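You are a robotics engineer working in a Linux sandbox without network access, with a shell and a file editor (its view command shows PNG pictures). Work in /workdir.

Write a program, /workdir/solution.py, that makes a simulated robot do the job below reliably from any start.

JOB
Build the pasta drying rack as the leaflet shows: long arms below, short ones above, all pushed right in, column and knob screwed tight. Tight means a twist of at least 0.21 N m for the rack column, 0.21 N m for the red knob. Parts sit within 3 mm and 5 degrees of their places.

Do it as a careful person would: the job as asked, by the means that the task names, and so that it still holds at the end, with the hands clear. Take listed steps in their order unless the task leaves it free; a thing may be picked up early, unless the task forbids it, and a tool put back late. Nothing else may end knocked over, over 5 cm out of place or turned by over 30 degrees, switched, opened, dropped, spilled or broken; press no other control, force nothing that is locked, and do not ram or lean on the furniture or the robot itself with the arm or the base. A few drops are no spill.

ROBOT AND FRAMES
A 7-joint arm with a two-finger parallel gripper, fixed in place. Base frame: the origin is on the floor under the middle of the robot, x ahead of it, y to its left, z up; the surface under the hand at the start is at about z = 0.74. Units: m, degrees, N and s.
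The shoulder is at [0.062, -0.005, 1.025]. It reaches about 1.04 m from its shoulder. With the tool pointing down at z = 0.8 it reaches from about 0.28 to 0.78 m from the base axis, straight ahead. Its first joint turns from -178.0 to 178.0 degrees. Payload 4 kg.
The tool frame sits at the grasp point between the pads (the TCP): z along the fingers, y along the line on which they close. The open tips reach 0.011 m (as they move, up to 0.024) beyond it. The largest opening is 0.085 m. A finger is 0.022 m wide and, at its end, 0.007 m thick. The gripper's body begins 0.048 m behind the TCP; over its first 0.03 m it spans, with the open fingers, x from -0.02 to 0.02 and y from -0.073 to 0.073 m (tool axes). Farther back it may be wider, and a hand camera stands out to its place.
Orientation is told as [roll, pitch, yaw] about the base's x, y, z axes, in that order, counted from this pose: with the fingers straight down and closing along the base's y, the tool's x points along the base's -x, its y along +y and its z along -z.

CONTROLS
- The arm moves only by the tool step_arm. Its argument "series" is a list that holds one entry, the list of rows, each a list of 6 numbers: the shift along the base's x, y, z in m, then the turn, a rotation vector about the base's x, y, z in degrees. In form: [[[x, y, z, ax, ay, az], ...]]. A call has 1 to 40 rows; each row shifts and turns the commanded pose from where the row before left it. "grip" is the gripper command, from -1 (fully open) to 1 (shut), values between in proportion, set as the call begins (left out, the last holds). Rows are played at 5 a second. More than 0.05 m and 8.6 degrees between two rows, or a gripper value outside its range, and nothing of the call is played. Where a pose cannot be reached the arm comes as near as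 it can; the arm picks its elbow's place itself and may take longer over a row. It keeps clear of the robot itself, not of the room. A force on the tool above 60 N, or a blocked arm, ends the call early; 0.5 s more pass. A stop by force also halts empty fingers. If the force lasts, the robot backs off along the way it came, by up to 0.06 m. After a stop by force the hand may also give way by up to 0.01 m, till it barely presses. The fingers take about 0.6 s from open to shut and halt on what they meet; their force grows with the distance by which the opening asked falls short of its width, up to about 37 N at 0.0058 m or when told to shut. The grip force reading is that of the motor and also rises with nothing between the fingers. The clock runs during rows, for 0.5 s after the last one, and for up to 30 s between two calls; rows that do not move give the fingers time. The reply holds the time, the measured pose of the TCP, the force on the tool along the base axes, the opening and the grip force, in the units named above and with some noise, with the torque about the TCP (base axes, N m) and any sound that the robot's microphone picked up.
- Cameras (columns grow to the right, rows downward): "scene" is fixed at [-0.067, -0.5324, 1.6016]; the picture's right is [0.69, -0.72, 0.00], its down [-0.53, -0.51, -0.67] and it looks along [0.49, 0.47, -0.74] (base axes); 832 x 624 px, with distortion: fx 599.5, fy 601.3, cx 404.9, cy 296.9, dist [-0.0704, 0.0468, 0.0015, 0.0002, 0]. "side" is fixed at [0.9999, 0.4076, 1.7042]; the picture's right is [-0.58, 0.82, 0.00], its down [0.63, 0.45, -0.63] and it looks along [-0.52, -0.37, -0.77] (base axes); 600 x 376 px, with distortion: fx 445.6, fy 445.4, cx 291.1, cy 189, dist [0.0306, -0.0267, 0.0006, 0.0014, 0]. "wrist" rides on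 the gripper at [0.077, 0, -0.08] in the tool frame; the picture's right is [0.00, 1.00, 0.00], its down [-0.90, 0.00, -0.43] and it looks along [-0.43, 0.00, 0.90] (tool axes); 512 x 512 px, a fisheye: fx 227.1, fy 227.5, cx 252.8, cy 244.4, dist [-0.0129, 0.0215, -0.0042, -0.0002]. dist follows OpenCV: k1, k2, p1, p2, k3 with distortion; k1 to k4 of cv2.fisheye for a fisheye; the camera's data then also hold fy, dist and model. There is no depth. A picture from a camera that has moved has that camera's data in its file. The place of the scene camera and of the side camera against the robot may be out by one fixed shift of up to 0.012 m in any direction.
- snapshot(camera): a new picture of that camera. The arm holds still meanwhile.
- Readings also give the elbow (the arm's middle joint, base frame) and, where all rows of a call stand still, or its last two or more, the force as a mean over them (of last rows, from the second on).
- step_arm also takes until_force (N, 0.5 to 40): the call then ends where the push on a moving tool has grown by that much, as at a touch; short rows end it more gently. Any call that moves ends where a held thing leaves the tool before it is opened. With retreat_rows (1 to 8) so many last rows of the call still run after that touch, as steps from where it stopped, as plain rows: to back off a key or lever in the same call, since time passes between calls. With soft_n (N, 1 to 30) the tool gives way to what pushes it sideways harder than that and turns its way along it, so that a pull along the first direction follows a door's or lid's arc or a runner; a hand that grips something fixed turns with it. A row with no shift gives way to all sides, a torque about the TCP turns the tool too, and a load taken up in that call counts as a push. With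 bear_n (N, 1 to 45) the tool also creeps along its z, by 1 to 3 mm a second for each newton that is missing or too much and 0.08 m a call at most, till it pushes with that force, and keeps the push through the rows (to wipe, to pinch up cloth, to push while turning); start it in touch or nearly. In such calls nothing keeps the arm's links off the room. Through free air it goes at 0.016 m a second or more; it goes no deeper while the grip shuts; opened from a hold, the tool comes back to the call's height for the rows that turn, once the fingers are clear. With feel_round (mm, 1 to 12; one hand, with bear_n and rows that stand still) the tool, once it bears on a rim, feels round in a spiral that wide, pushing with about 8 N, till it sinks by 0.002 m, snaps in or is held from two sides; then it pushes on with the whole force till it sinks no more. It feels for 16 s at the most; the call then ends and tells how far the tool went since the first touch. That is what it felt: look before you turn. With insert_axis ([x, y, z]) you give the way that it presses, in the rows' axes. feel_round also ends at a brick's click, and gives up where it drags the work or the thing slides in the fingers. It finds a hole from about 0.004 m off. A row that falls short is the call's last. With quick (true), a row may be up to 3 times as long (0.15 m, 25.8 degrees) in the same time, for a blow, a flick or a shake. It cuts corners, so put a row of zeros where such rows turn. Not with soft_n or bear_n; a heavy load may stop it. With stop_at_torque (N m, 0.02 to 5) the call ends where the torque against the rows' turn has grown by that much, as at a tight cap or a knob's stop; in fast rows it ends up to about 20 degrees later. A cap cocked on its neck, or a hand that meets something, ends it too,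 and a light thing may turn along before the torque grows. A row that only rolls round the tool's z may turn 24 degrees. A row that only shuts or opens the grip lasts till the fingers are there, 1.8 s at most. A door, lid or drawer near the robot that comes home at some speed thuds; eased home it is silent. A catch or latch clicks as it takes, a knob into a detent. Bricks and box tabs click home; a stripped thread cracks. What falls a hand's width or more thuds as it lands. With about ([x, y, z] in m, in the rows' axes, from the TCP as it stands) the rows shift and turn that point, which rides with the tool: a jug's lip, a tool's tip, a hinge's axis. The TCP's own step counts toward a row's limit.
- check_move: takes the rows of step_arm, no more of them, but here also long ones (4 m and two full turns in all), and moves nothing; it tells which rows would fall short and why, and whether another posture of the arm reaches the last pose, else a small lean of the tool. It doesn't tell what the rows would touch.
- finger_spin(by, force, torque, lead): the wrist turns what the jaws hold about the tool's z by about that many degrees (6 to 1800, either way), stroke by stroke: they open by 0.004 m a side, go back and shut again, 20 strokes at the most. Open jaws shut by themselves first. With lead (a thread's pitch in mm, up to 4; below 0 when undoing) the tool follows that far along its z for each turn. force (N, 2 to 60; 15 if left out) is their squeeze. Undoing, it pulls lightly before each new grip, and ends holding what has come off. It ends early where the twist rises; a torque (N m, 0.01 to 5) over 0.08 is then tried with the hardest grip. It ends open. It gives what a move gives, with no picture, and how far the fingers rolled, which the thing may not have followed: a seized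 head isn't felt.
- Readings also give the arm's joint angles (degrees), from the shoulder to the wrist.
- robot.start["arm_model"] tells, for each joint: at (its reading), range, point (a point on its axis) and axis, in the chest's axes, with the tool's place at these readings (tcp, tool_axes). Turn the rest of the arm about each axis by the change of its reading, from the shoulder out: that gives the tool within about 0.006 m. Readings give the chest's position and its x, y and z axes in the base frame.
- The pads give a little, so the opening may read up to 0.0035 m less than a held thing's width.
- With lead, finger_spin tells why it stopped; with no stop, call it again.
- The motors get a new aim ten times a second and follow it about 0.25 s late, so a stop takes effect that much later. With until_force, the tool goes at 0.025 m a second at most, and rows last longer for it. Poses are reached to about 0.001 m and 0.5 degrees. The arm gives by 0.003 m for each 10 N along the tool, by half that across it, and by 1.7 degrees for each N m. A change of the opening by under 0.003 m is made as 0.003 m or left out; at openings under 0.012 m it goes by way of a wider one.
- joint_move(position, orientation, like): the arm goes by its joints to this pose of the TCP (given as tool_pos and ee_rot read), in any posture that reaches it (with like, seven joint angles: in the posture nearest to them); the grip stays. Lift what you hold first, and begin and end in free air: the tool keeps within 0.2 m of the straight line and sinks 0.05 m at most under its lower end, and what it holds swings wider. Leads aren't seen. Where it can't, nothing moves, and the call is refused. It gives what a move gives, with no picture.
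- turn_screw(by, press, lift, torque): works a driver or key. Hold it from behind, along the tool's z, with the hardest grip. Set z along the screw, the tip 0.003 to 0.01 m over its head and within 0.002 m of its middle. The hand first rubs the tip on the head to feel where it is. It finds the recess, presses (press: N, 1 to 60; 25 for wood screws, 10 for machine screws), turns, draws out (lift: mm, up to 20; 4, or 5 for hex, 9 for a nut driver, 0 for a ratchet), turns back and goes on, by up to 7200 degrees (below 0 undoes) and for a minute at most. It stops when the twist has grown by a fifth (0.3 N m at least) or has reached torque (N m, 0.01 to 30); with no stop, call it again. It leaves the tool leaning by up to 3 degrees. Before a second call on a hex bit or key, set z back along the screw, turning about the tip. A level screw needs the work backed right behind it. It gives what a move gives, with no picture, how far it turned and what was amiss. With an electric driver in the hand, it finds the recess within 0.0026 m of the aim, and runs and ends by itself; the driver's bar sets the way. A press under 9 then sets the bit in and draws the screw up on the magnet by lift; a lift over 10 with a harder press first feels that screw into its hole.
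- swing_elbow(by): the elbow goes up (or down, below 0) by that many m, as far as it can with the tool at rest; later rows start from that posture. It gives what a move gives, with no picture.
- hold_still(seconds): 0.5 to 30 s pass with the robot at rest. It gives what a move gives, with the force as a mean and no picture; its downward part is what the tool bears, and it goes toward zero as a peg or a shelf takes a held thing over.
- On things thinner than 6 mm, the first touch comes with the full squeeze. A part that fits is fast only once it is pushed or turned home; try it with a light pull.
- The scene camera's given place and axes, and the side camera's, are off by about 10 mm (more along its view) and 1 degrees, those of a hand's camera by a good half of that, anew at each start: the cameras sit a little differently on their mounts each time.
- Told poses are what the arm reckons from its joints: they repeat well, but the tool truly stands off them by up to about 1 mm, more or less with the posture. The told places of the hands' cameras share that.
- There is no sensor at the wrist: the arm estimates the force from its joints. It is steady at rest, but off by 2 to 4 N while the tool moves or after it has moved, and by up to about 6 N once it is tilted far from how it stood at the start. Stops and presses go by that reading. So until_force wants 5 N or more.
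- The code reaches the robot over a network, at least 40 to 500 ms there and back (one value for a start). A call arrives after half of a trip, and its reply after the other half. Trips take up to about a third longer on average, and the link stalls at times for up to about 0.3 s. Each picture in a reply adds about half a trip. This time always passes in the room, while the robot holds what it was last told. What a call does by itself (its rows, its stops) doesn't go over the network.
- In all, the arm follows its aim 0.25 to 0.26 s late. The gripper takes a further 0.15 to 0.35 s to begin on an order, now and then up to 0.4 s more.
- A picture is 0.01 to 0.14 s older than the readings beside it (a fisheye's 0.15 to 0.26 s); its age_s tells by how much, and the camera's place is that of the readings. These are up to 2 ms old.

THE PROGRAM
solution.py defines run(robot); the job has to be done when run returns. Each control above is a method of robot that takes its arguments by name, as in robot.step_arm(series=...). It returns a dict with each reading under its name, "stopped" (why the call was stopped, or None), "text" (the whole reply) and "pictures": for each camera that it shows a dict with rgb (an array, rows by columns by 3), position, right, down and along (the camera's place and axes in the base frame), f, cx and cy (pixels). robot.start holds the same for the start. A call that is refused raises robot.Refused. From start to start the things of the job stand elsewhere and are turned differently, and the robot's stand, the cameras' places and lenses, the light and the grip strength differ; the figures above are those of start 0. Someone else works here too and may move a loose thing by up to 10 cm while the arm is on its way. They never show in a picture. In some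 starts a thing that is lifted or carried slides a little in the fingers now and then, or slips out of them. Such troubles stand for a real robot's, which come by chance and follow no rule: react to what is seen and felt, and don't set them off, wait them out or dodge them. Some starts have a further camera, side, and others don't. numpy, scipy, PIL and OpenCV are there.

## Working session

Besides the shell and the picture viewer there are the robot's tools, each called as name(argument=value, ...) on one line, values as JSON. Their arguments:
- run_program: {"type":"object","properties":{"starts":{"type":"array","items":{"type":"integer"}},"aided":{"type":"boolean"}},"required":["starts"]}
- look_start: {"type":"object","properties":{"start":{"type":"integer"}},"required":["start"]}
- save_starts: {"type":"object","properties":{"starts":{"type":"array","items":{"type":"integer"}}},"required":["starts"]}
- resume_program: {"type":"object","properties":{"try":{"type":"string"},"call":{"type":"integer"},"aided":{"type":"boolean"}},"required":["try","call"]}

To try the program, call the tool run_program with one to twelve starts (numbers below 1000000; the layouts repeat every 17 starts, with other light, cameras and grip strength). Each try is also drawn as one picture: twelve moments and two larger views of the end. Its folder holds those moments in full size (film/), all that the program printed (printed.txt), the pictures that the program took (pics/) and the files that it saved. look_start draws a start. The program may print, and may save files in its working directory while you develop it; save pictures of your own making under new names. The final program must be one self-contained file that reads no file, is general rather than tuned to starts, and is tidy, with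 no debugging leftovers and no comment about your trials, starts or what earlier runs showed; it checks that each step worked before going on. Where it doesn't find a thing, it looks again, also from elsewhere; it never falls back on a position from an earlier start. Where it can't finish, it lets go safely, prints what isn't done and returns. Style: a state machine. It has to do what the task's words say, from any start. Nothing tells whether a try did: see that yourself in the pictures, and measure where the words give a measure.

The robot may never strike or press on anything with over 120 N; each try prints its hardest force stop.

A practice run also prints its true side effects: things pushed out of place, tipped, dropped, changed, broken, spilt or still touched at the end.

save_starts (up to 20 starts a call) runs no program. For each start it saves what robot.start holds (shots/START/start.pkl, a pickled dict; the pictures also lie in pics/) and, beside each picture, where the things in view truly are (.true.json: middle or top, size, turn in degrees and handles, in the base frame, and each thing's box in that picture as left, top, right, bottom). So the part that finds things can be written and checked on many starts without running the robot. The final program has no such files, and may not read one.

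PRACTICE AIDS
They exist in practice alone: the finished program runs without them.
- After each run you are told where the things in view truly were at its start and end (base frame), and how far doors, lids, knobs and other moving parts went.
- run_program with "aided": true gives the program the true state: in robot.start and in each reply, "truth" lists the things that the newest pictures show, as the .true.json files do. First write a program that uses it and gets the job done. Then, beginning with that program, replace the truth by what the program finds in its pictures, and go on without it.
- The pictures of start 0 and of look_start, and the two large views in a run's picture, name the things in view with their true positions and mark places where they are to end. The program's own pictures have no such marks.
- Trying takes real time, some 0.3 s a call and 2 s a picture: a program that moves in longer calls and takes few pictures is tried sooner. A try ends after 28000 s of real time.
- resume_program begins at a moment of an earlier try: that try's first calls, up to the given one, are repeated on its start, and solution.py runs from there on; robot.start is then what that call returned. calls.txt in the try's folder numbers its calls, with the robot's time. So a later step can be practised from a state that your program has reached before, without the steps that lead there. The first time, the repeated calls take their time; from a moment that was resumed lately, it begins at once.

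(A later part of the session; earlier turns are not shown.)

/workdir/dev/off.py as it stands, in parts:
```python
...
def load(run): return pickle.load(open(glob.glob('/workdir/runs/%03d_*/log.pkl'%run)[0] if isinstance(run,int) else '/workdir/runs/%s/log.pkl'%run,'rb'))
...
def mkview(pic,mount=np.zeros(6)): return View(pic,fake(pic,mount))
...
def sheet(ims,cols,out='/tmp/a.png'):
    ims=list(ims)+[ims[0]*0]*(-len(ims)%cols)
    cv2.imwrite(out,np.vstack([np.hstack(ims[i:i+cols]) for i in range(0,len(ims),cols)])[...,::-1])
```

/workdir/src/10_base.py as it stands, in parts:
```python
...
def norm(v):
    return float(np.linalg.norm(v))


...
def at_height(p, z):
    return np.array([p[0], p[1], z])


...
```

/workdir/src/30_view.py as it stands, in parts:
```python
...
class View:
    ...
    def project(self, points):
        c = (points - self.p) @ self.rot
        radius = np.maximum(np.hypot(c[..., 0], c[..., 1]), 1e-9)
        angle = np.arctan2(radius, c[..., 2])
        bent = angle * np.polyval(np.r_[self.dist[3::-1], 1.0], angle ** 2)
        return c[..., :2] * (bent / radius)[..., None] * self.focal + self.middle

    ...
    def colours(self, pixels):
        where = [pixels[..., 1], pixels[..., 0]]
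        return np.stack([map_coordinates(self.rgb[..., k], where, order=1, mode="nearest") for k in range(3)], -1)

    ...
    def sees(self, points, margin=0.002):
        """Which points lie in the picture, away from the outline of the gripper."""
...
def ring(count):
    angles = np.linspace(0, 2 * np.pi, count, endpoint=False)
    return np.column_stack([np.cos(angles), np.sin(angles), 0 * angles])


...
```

View /tmp/a.png

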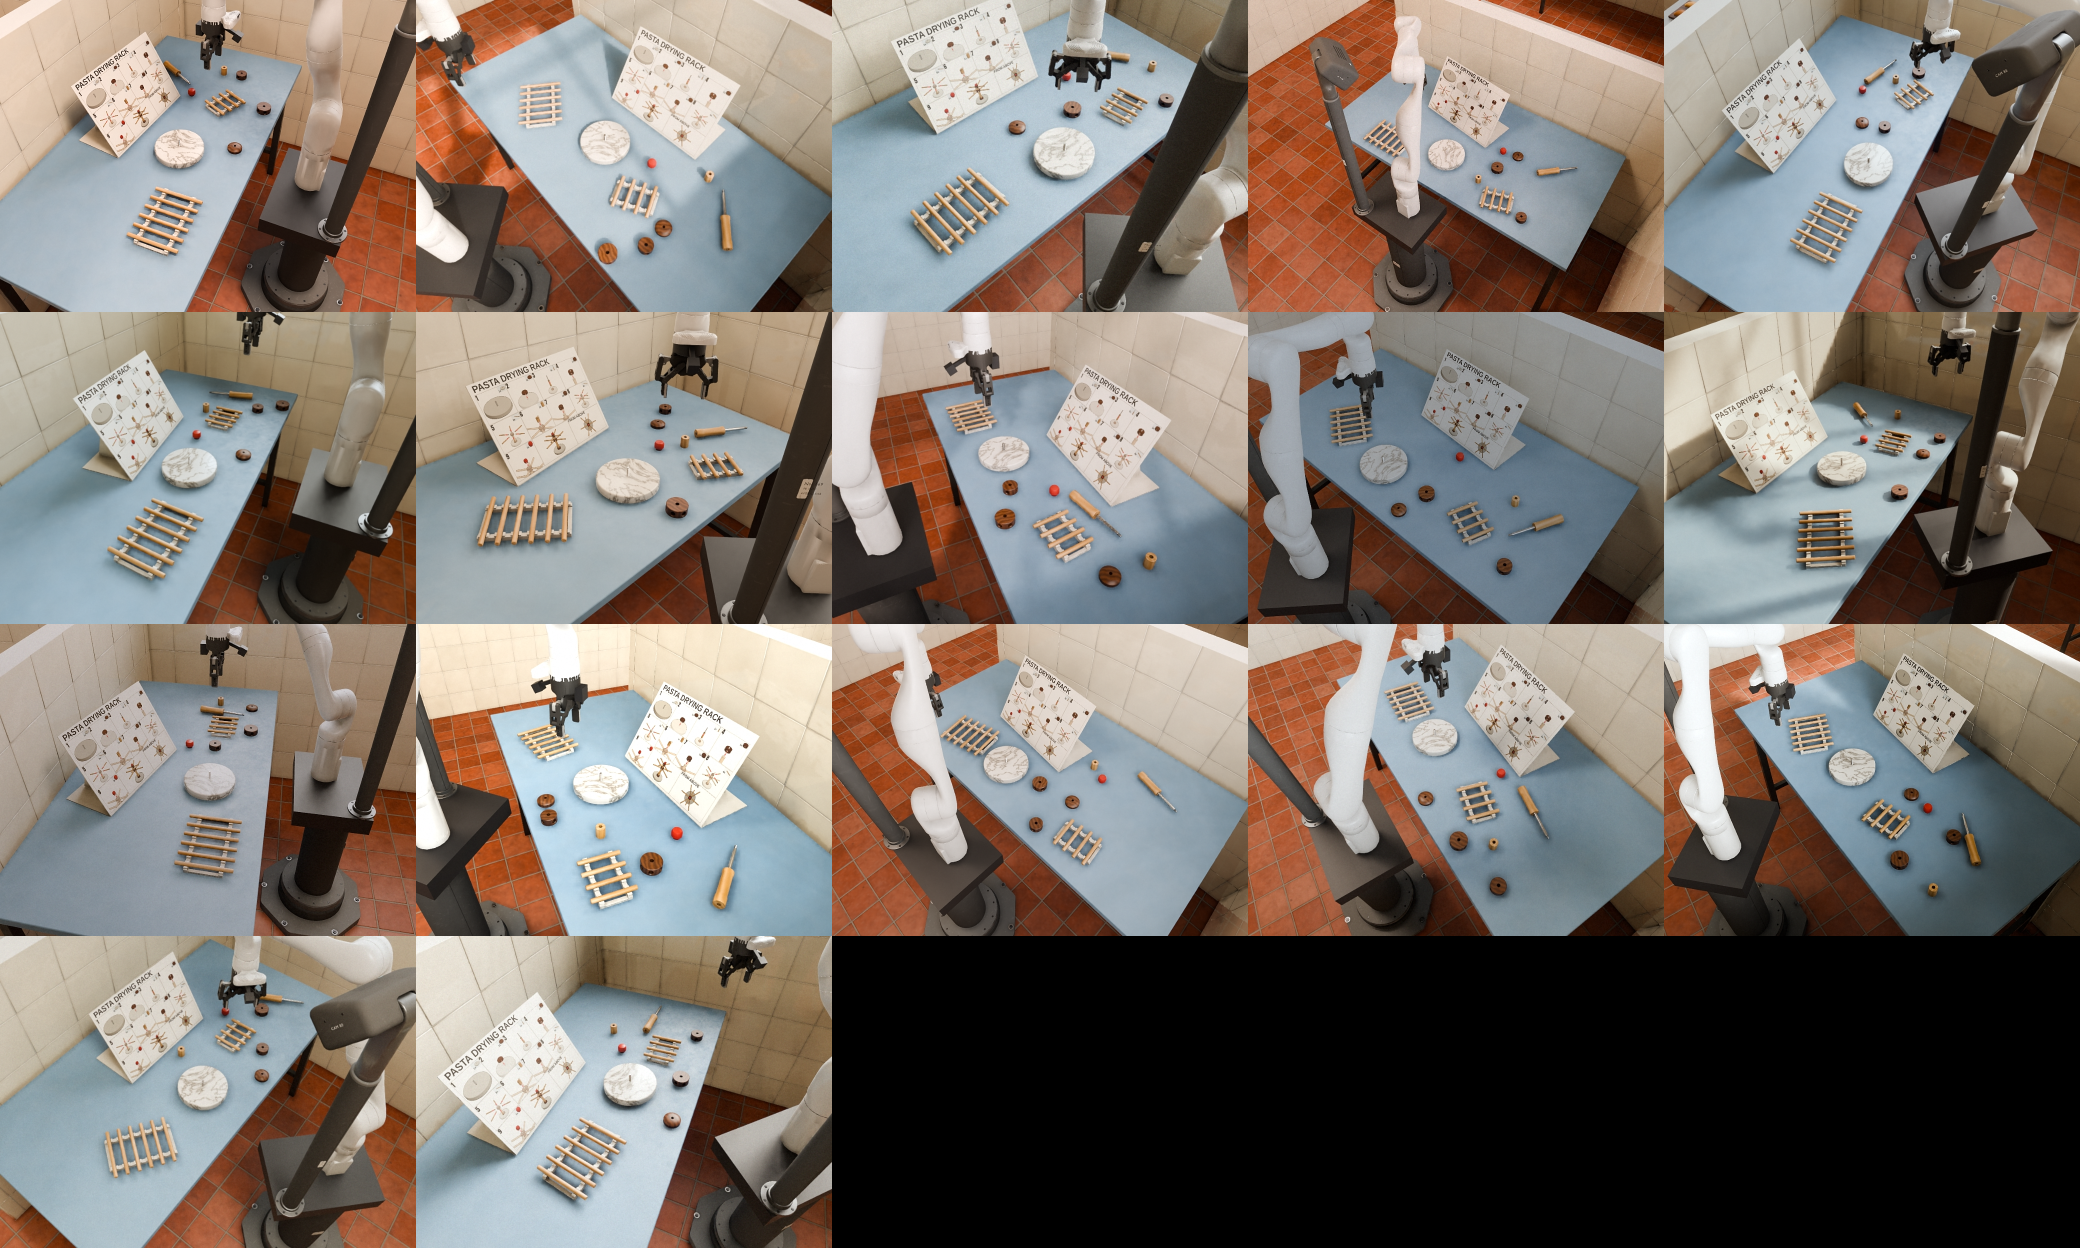

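```bash
cd /workdir && tail -30 runs/017_start7/printed.txt | cut -c1-420; tail -12 runs/017_start7/trace.txt | cut -c1-260
```

```text
[190] in hand [-0.7, -0.7, -0.6] 0.5555555555555556
[190] foot [-1.3, -1.1, -0.0] 1.0
[194] down [0.8, 0.1, 231.7] [2.8 0.1 2.7]
[195] down [2.0, 0.3, 148.9] [ 5.31 -0.36  7.69]
[197] TRUE large hub [0.487, 0.22, 0.902] yaw 84.0 tilt 1 [0.89, 0.915] {}
[200] TRUE large hub [0.487, 0.22, 0.902] yaw 84.0 tilt 0 [0.89, 0.914] {}
[203] arm [451.6, 429.9, 757.5] [1.     0.0093 0.    ] 0.888
[206] gripped 0.0121 [2.42 0.69 0.98]
[207]  on cradle [-0.3, -0.8, -0.0] [ 1.     0.004 -0.   ] 0.9078014184397163
[209]  lifted [1.2, -0.7, -1.7] [ 1.      0.002  -0.0063] 1.0
[209]  in tool [102.4, 0.2, 54.1] [0.9415 0.0024 0.3371]
[212] hub [485.8, 219.2, 901.5] 0.6944444444444444 tip [489.8, 258.7, 899.9] [-0.1077 -0.9942 -0.0035] 0.6083916083916084
[216] r 0.031 tip [-31.4, -1.0, -1.3] F [ 0.4  1.2 -0.4] arm [0.497, 0.331, 0.901] 174.0 90 hub [0.487, 0.22, 0.902] 84.0 0 None
[218] r 0.028 tip [-28.3, -0.7, -0.8] F [-1.2  0.6  0.1] arm [0.497, 0.328, 0.901] 174.0 90 hub [0.487, 0.22, 0.902] 84.0 0 None
[220] r 0.025 tip [-25.1, -0.5, -1.0] F [-0.7  0.2  0.2] arm [0.497, 0.325, 0.901] 174.0 90 hub [0.487, 0.22, 0.902] 87.0 2 None
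[222] r 0.022 tip [-22.1, -0.9, -0.7] F [-2.2  0.5 -0.3] arm [0.496, 0.322, 0.902] 174.0 90 hub [0.487, 0.22, 0.902] 88.0 0 None
[224] r 0.019 tip [-19.2, -0.5, -0.4] F [-3.8  0.4  0.8] arm [0.496, 0.319, 0.902] 174.0 90 hub [0.487, 0.22, 0.902] 87.0 0 None
[226] r 0.016 tip [-15.9, -0.2, -0.9] F [-2.5  1.6  1.2] arm [0.496, 0.316, 0.901] 174.0 90 hub [0.487, 0.22, 0.902] 86.0 0 None
[228] r 0.014 tip [-15.7, -0.3, -0.9] F [-3.4  2.9 -0.9] arm [0.495, 0.316, 0.902] 174.0 90 hub [0.487, 0.22, 0.902] 86.0 0 None
[230] r 0.012 tip [-13.7, -0.2, -0.9] F [-5.   3.2 -0.6] arm [0.495, 0.314, 0.902] 174.0 90 hub [0.487, 0.22, 0.902] 86.0 0 None
[232] r 0.01 tip [-13.5, -0.4, -1.0] F [-7.   4.8 -0.7] arm [0.495, 0.314, 0.902] 175.0 90 hub [0.487, 0.22, 0.902] 87.0 0 None
[234] r 0.009 tip [-13.4, -0.5, -1.0] F [-8.6  4.2 -0.5] arm [0.495, 0.314, 0.902] 175.0 90 hub [0.487, 0.219, 0.902] 87.0 0 None
[236] r 0.008 tip [-13.0, -0.6, -0.7] F [-8.9  4.  -0.2] arm [0.495, 0.313, 0.902] 175.0 90 hub [0.487, 0.219, 0.902] 87.0 0 None
[238] r 0.007 tip [-12.3, -0.4, -0.5] F [-9.3  3.2 -0.7] arm [0.495, 0.312, 0.903] 175.0 90 hub [0.487, 0.218, 0.902] 87.0 0 None
[240] r 0.006 tip [-12.0, -0.3, -0.3] F [-10.   3.   0.] arm [0.495, 0.312, 0.903] 175.0 90 hub [0.487, 0.218, 0.903] 87.0 0 None
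[242] r 0.005 tip [-11.1, -0.7, -0.2] F [-10.7   2.9   0.4] arm [0.494, 0.311, 0.903] 175.0 90 hub [0.487, 0.217, 0.903] 87.0 0 None
[244] r 0.004 tip [-10.7, -0.5, -0.0] F [-10.7   2.4   0.7] arm [0.494, 0.311, 0.903] 175.0 90 hub [0.487, 0.217, 0.903] 87.0 0 None
[249] [{'name': 'long rack arm', 'centre': [0.494, 0.314, 0.897], 'size': [0.012, 0.012, 0.165], 'yaw': 175.0, 'tilt': 94, 'foot_top_z': [0.885, 0.908]}]
[249] TRUE large hub [0.487, 0.22, 0.902] yaw 87.0 tilt 2 [0.889, 0.915] {}
[249] TRUE marble foot [0.487, 0.22, 0.768] yaw -58.0 tilt 0 [0.74, 0.797] {}
243 step_arm {'series': (4, [-0.1, -1.0, 0.0, 0.0, -0.0, 0.0])} -> t 501.4 [0.4973, 0.3438, 0.9194] [0.0, 19.0, 85.0] F [3.5, 10.4, 0.7] T [-0.11, 0.04, 0.03] op 0.0121 42.8 q [47, 50, 6, 54, 8, 90, -139] mean force: [3.53, 10.37, 0.7]
244 snapshot {'camera': 'scene'}  pic 25
# r 0.004 tip [-10.7, -0.5, -0.0] F [-10.7   2.4   0.7] arm [0.494, 0.311, 0.903] 175.0 90 hub [0.487, 0.217, 0.903] 87.0 0 None
245 snapshot {'camera': 'wrist'}  pic 26
246 step_arm {'series': (1, [0.0, 0.0, 0.0, 0.0, 0.0, 0.0]), 'grip': 0.5294117647058824} -> t 504.3 [0.4967, 0.3465, 0.9189] [0.1, 18.7, 85.3] F [1.8, -0.1, -1.2] T [-0.11, 0.17, -0.43] op 0.0195 0.0 q [47, 51, 6, 54, 8, 90, -139] mean force: [1.9, 0.06, -1.32
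247 step_arm {'series': (2, [0.0, 0.0, 0.0, 0.0, 0.0, 0.0])} -> t 505.5 [0.4967, 0.3465, 0.9189] [0.1, 18.7, 85.3] F [1.8, -0.3, -1.3] T [-0.08, 0.16, -0.45] op 0.0195 0.1 q [47, 51, 6, 54, 8, 90, -139] mean force: [1.84, -0.17, -1.31]
248 snapshot {'camera': 'wrist'}  pic 27
249 snapshot {'camera': 'scene'}  pic 28
# [{'name': 'long rack arm', 'centre': [0.494, 0.314, 0.897], 'size': [0.012, 0.012, 0.165], 'yaw': 175.0, 'tilt': 94, 'foot_top_z': [0.885, 0.908]}]
# TRUE large hub [0.487, 0.22, 0.902] yaw 87.0 tilt 2 [0.889, 0.915] {}
# TRUE marble foot [0.487, 0.22, 0.768] yaw -58.0 tilt 0 [0.74, 0.797] {}
# CKPT 249 arm in
```

```bash
cd /workdir/dev && cat >> off.py <<'E'
def survey_log(s): return load(('018' if s<26 else '019')+'_start%d'%s)
E
cat > /tmp/t.py <<'E'
exec(open('/workdir/dev/off.py').read())
ims=[]
for s in (17,19,22,24,25,26,27,28,31):
    L=survey_log(s)
    v=mkview(L[3]); lg=np.log(v.rgb+v.haze); w=lg[...,0]-lg[...,2]
    ims.append(L[3]['rgb'][:340]); ims.append(cv2.applyColorMap(np.clip((w+0.6)*150,0,255).astype('uint8'),cv2.COLORMAP_TURBO)[:340,:,::-1])
sheet(ims,4)
for s in range(17,34):
    L=survey_log(s); out={}
    for k in range(1,5):
        v=mkview(L[k])
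        for t in L[k]['truth']:
            c=np.array(t['centre']); 
            if np.linalg.norm((c-v.p)[:2])>0.25 or not v.sees(c[None],.01)[0]: continue
            r={'marble foot':.05,'dark foot collar':.016,'large hub':.016,'small hub':.014,'spacer sleeve':.0095}.get(t['name'],0)
            if not r: continue
            z=t['foot_top_z'][1] if 'marble' not in t['name'] else .767
            col=np.median(v.colours(v.project(at_height(c,z)+ring(24)*r)),0); lg=np.log(col+v.haze)
            out[t['name'][:6]]=(lg[0]-lg[2],lg[0]-lg[1],lg.mean())
            col=np.median(v.colours(v.project(at_height(c,.74)+ring(24)*(t['size'][0]/2+.03))),0); lg=np.log(col+v.haze)
            out['table']=(lg[0]-lg[2],lg[0]-lg[1],lg.mean())
    tb=np.array(out.pop('table'))
    print(s,'table',tb.round(2),{k:(np.array(x)-tb).round(2).tolist() for k,x in sorted(out.items())})
E
python3 /tmp/t.py
```

```text
17 table [-0.15 -0.09  5.04] {'large ': [0.8199999928474426, 0.4699999988079071, -0.5], 'marble': [0.20999999344348907, 0.10999999940395355, 0.3100000023841858], 'small ': [0.7799999713897705, 0.4699999988079071, -0.6000000238418579], 'spacer': [0.8100000023841858, 0.3100000023841858, -0.3799999952316284]}
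18 table [-0.06 -0.05  5.13] {'dark f': [0.9900000095367432, 0.5199999809265137, -0.5699999928474426], 'large ': [1.0199999809265137, 0.5199999809265137, -0.41999998688697815], 'marble': [0.17000000178813934, 0.10000000149011612, 0.25], 'small ': [0.9599999785423279, 0.5099999904632568, -0.5600000023841858]}
19 table [-0.12 -0.08  5.4 ] {'dark f': [0.75, 0.4399999976158142, -0.5899999737739563], 'large ': [0.6499999761581421, 0.3700000047683716, -0.41999998688697815], 'marble': [0.1599999964237213, 0.07999999821186066, 0.12999999523162842], 'small ': [0.4699999988079071, 0.30000001192092896, -0.38999998569488525], 'spacer': [0.5099999904632568, 0.23000000417232513, -0.30000001192092896]}
20 table [-0.16 -0.1   5.32] {'dark f': [0.9800000190734863, 0.49000000953674316, -0.7900000214576721], 'large ': [0.8600000143051147, 0.44999998807907104, -0.5699999928474426], 'marble': [0.1599999964237213, 0.09000000357627869, 0.18000000715255737], 'small ': [0.6000000238418579, 0.3499999940395355, -0.46000000834465027], 'spacer': [0.05000000074505806, 0.009999999776482582, -0.019999999552965164]}
21 table [-0.21 -0.12  5.28] {'dark f': [0.9200000166893005, 0.5, -0.4300000071525574], 'large ': [0.8999999761581421, 0.5099999904632568, -0.5799999833106995], 'marble': [0.20999999344348907, 0.11999999731779099, 0.23999999463558197], 'small ': [0.7699999809265137, 0.4399999976158142, -0.41999998688697815], 'spacer': [0.33000001311302185, 0.18000000715255737, 0.009999999776482582]}
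22 table [-0.19 -0.14  5.3 ] {'dark f': [0.5, 0.27000001072883606, -0.2199999988079071], 'large ': [0.8899999856948853, 0.4699999988079071, -0.7799999713897705], 'marble': [0.18000000715255737, 0.10999999940395355, 0.23000000417232513], 'small ': [0.800000011920929, 0.41999998688697815, -0.6100000143051147], 'spacer': [0.3799999952316284, 0.18000000715255737, -0.05999999865889549]}
23 table [-0.07 -0.04  5.28] {'dark f': [0.9200000166893005, 0.49000000953674316, -0.7200000286102295], 'large ': [0.6399999856948853, 0.3700000047683716, -0.28999999165534973], 'marble': [0.20000000298023224, 0.11999999731779099, 0.1599999964237213], 'spacer': [0.46000000834465027, 0.23999999463558197, 0.05000000074505806]}
24 table [-0.22 -0.14  4.89] {'dark f': [0.4399999976158142, 0.27000001072883606, -0.30000001192092896], 'large ': [1.0399999618530273, 0.5699999928474426, -0.33000001311302185], 'marble': [0.25999999046325684, 0.15000000596046448, 0.3700000047683716], 'small ': [0.8999999761581421, 0.49000000953674316, -0.3700000047683716], 'spacer': [0.07000000029802322, 0.019999999552965164, -0.019999999552965164]}
25 table [-0.15 -0.1   5.29] {'dark f': [0.7900000214576721, 0.4300000071525574, -0.49000000953674316], 'large ': [0.8700000047683716, 0.4699999988079071, -0.550000011920929], 'marble': [0.20000000298023224, 0.10999999940395355, 0.3100000023841858], 'small ': [0.6000000238418579, 0.3499999940395355, -0.4699999988079071], 'spacer': [0.03999999910593033, 0.009999999776482582, -0.029999999329447746]}
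26 table [-0.15 -0.09  5.16] {'dark f': [1.350000023841858, 0.6499999761581421, -0.6200000047683716], 'large ': [1.2100000381469727, 0.5899999737739563, -0.44999998807907104], 'marble': [0.23999999463558197, 0.14000000059604645, 0.27000001072883606], 'small ': [1.4600000381469727, 0.6700000166893005, -0.7799999713897705], 'spacer': [0.3100000023841858, 0.17000000178813934, -0.5400000214576721]}
27 table [0.01 0.01 5.42] {'dark f': [0.6700000166893005, 0.3700000047683716, -0.47999998927116394], 'large ': [0.6600000262260437, 0.36000001430511475, -0.4300000071525574], 'marble': [0.07000000029802322, 0.009999999776482582, 0.20000000298023224], 'small ': [0.6100000143051147, 0.33000001311302185, -0.41999998688697815], 'spacer': [0.07000000029802322, 0.0, -0.1599999964237213]}
28 table [-0.3  -0.2   5.25] {'dark f': [0.8999999761581421, 0.47999998927116394, -0.6000000238418579], 'large ': [1.100000023841858, 0.550000011920929, -0.7099999785423279], 'marble': [0.2199999988079071, 0.12999999523162842, 0.11999999731779099], 'small ': [0.7799999713897705, 0.4399999976158142, -0.5400000214576721], 'spacer': [0.6600000262260437, 0.3100000023841858, -0.1599999964237213]}
29 table [-0.12 -0.07  5.35] {'dark f': [0.800000011920929, 0.44999998807907104, -0.5299999713897705], 'large ': [0.6000000238418579, 0.3400000035762787, -0.3400000035762787], 'marble': [0.1599999964237213, 0.09000000357627869, 0.14000000059604645], 'spacer': [0.36000001430511475, 0.1899999976158142, -0.3100000023841858]}
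30 table [-0.14 -0.09  5.17] {'large ': [0.4300000071525574, 0.25999999046325684, -0.019999999552965164], 'marble': [0.17000000178813934, 0.10999999940395355, 0.3499999940395355], 'small ': [0.7699999809265137, 0.4300000071525574, -0.6499999761581421], 'spacer': [0.18000000715255737, 0.07999999821186066, 0.10999999940395355]}
31 table [-0.23 -0.16  4.79] {'dark f': [0.9399999976158142, 0.5099999904632568, -0.33000001311302185], 'large ': [1.1200000047683716, 0.5899999737739563, -0.5400000214576721], 'marble': [0.25999999046325684, 0.17000000178813934, 0.6399999856948853], 'spacer': [0.38999998569488525, 0.1899999976158142, -0.14000000059604645]}
32 table [-0.15 -0.12  5.18] {'dark f': [0.6899999976158142, 0.3700000047683716, -0.41999998688697815], 'large ': [1.0499999523162842, 0.5299999713897705, -0.7300000190734863], 'marble': [0.20999999344348907, 0.12999999523162842, 0.2199999988079071], 'small ': [0.9200000166893005, 0.47999998927116394, -0.6600000262260437], 'spacer': [0.44999998807907104, 0.2800000011920929, -0.07999999821186066]}
33 table [-0.16 -0.1   5.15] {'dark f': [0.46000000834465027, 0.3100000023841858, 0.14000000059604645], 'large ': [0.8700000047683716, 0.4699999988079071, -0.3199999928474426], 'marble': [0.20999999344348907, 0.12999999523162842, 0.3199999928474426], 'small ': [0.949999988079071, 0.46000000834465027, -0.7300000190734863]}
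```

View /tmp/a.png

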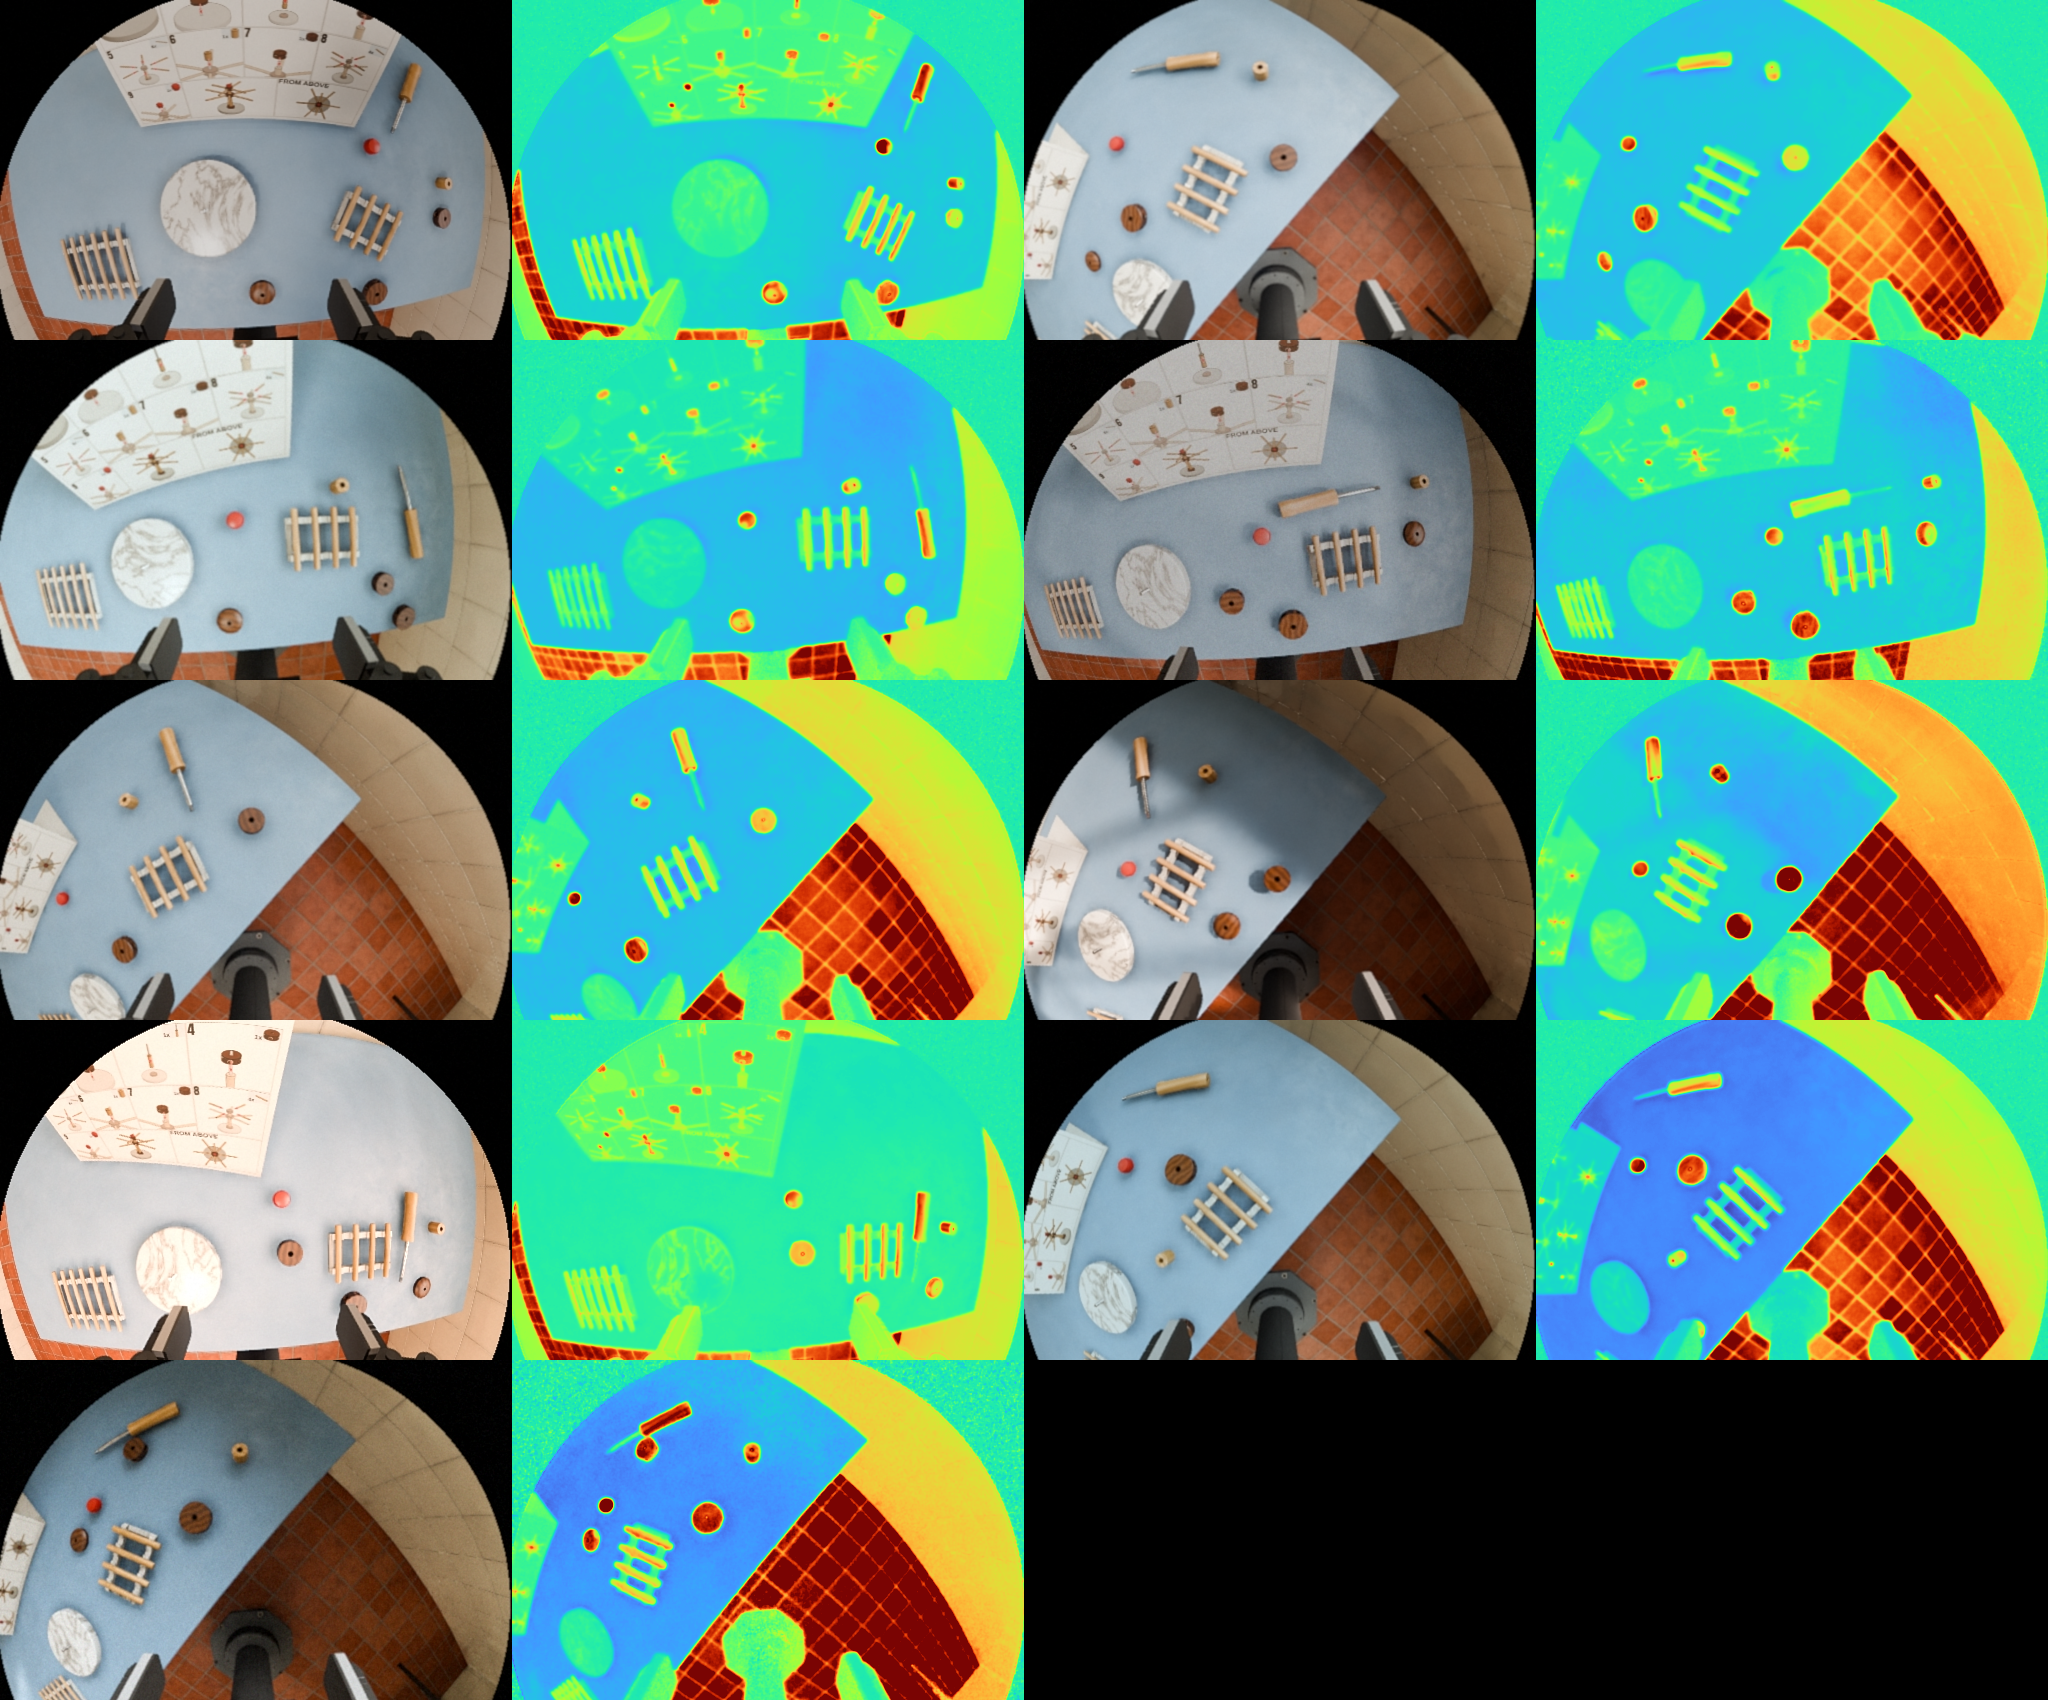

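```bash
cd /workdir/dev && cat > /tmp/t.py <<'E'
exec(open('/workdir/dev/off.py').read())
ims=[]
for s,k in ((17,3),(19,3),(22,3),(24,3),(26,3),(26,2),(27,3),(27,2),(31,3),(31,2),(28,2),(33,2)):
    L=survey_log(s)
    v=mkview(L[k]); lg=np.log((v.rgb+v.haze)/(272-v.rgb)); w=lg[...,0]-lg[...,2]
    m=np.percentile(w[60:300,100:400],15)
    ims.append(cv2.applyColorMap(np.clip((w-m+0.3)*130,0,255).astype('uint8'),cv2.COLORMAP_TURBO)[:340,:,::-1])
sheet(ims,4)
E
python3 /tmp/t.py
```

```text
(no output)
```

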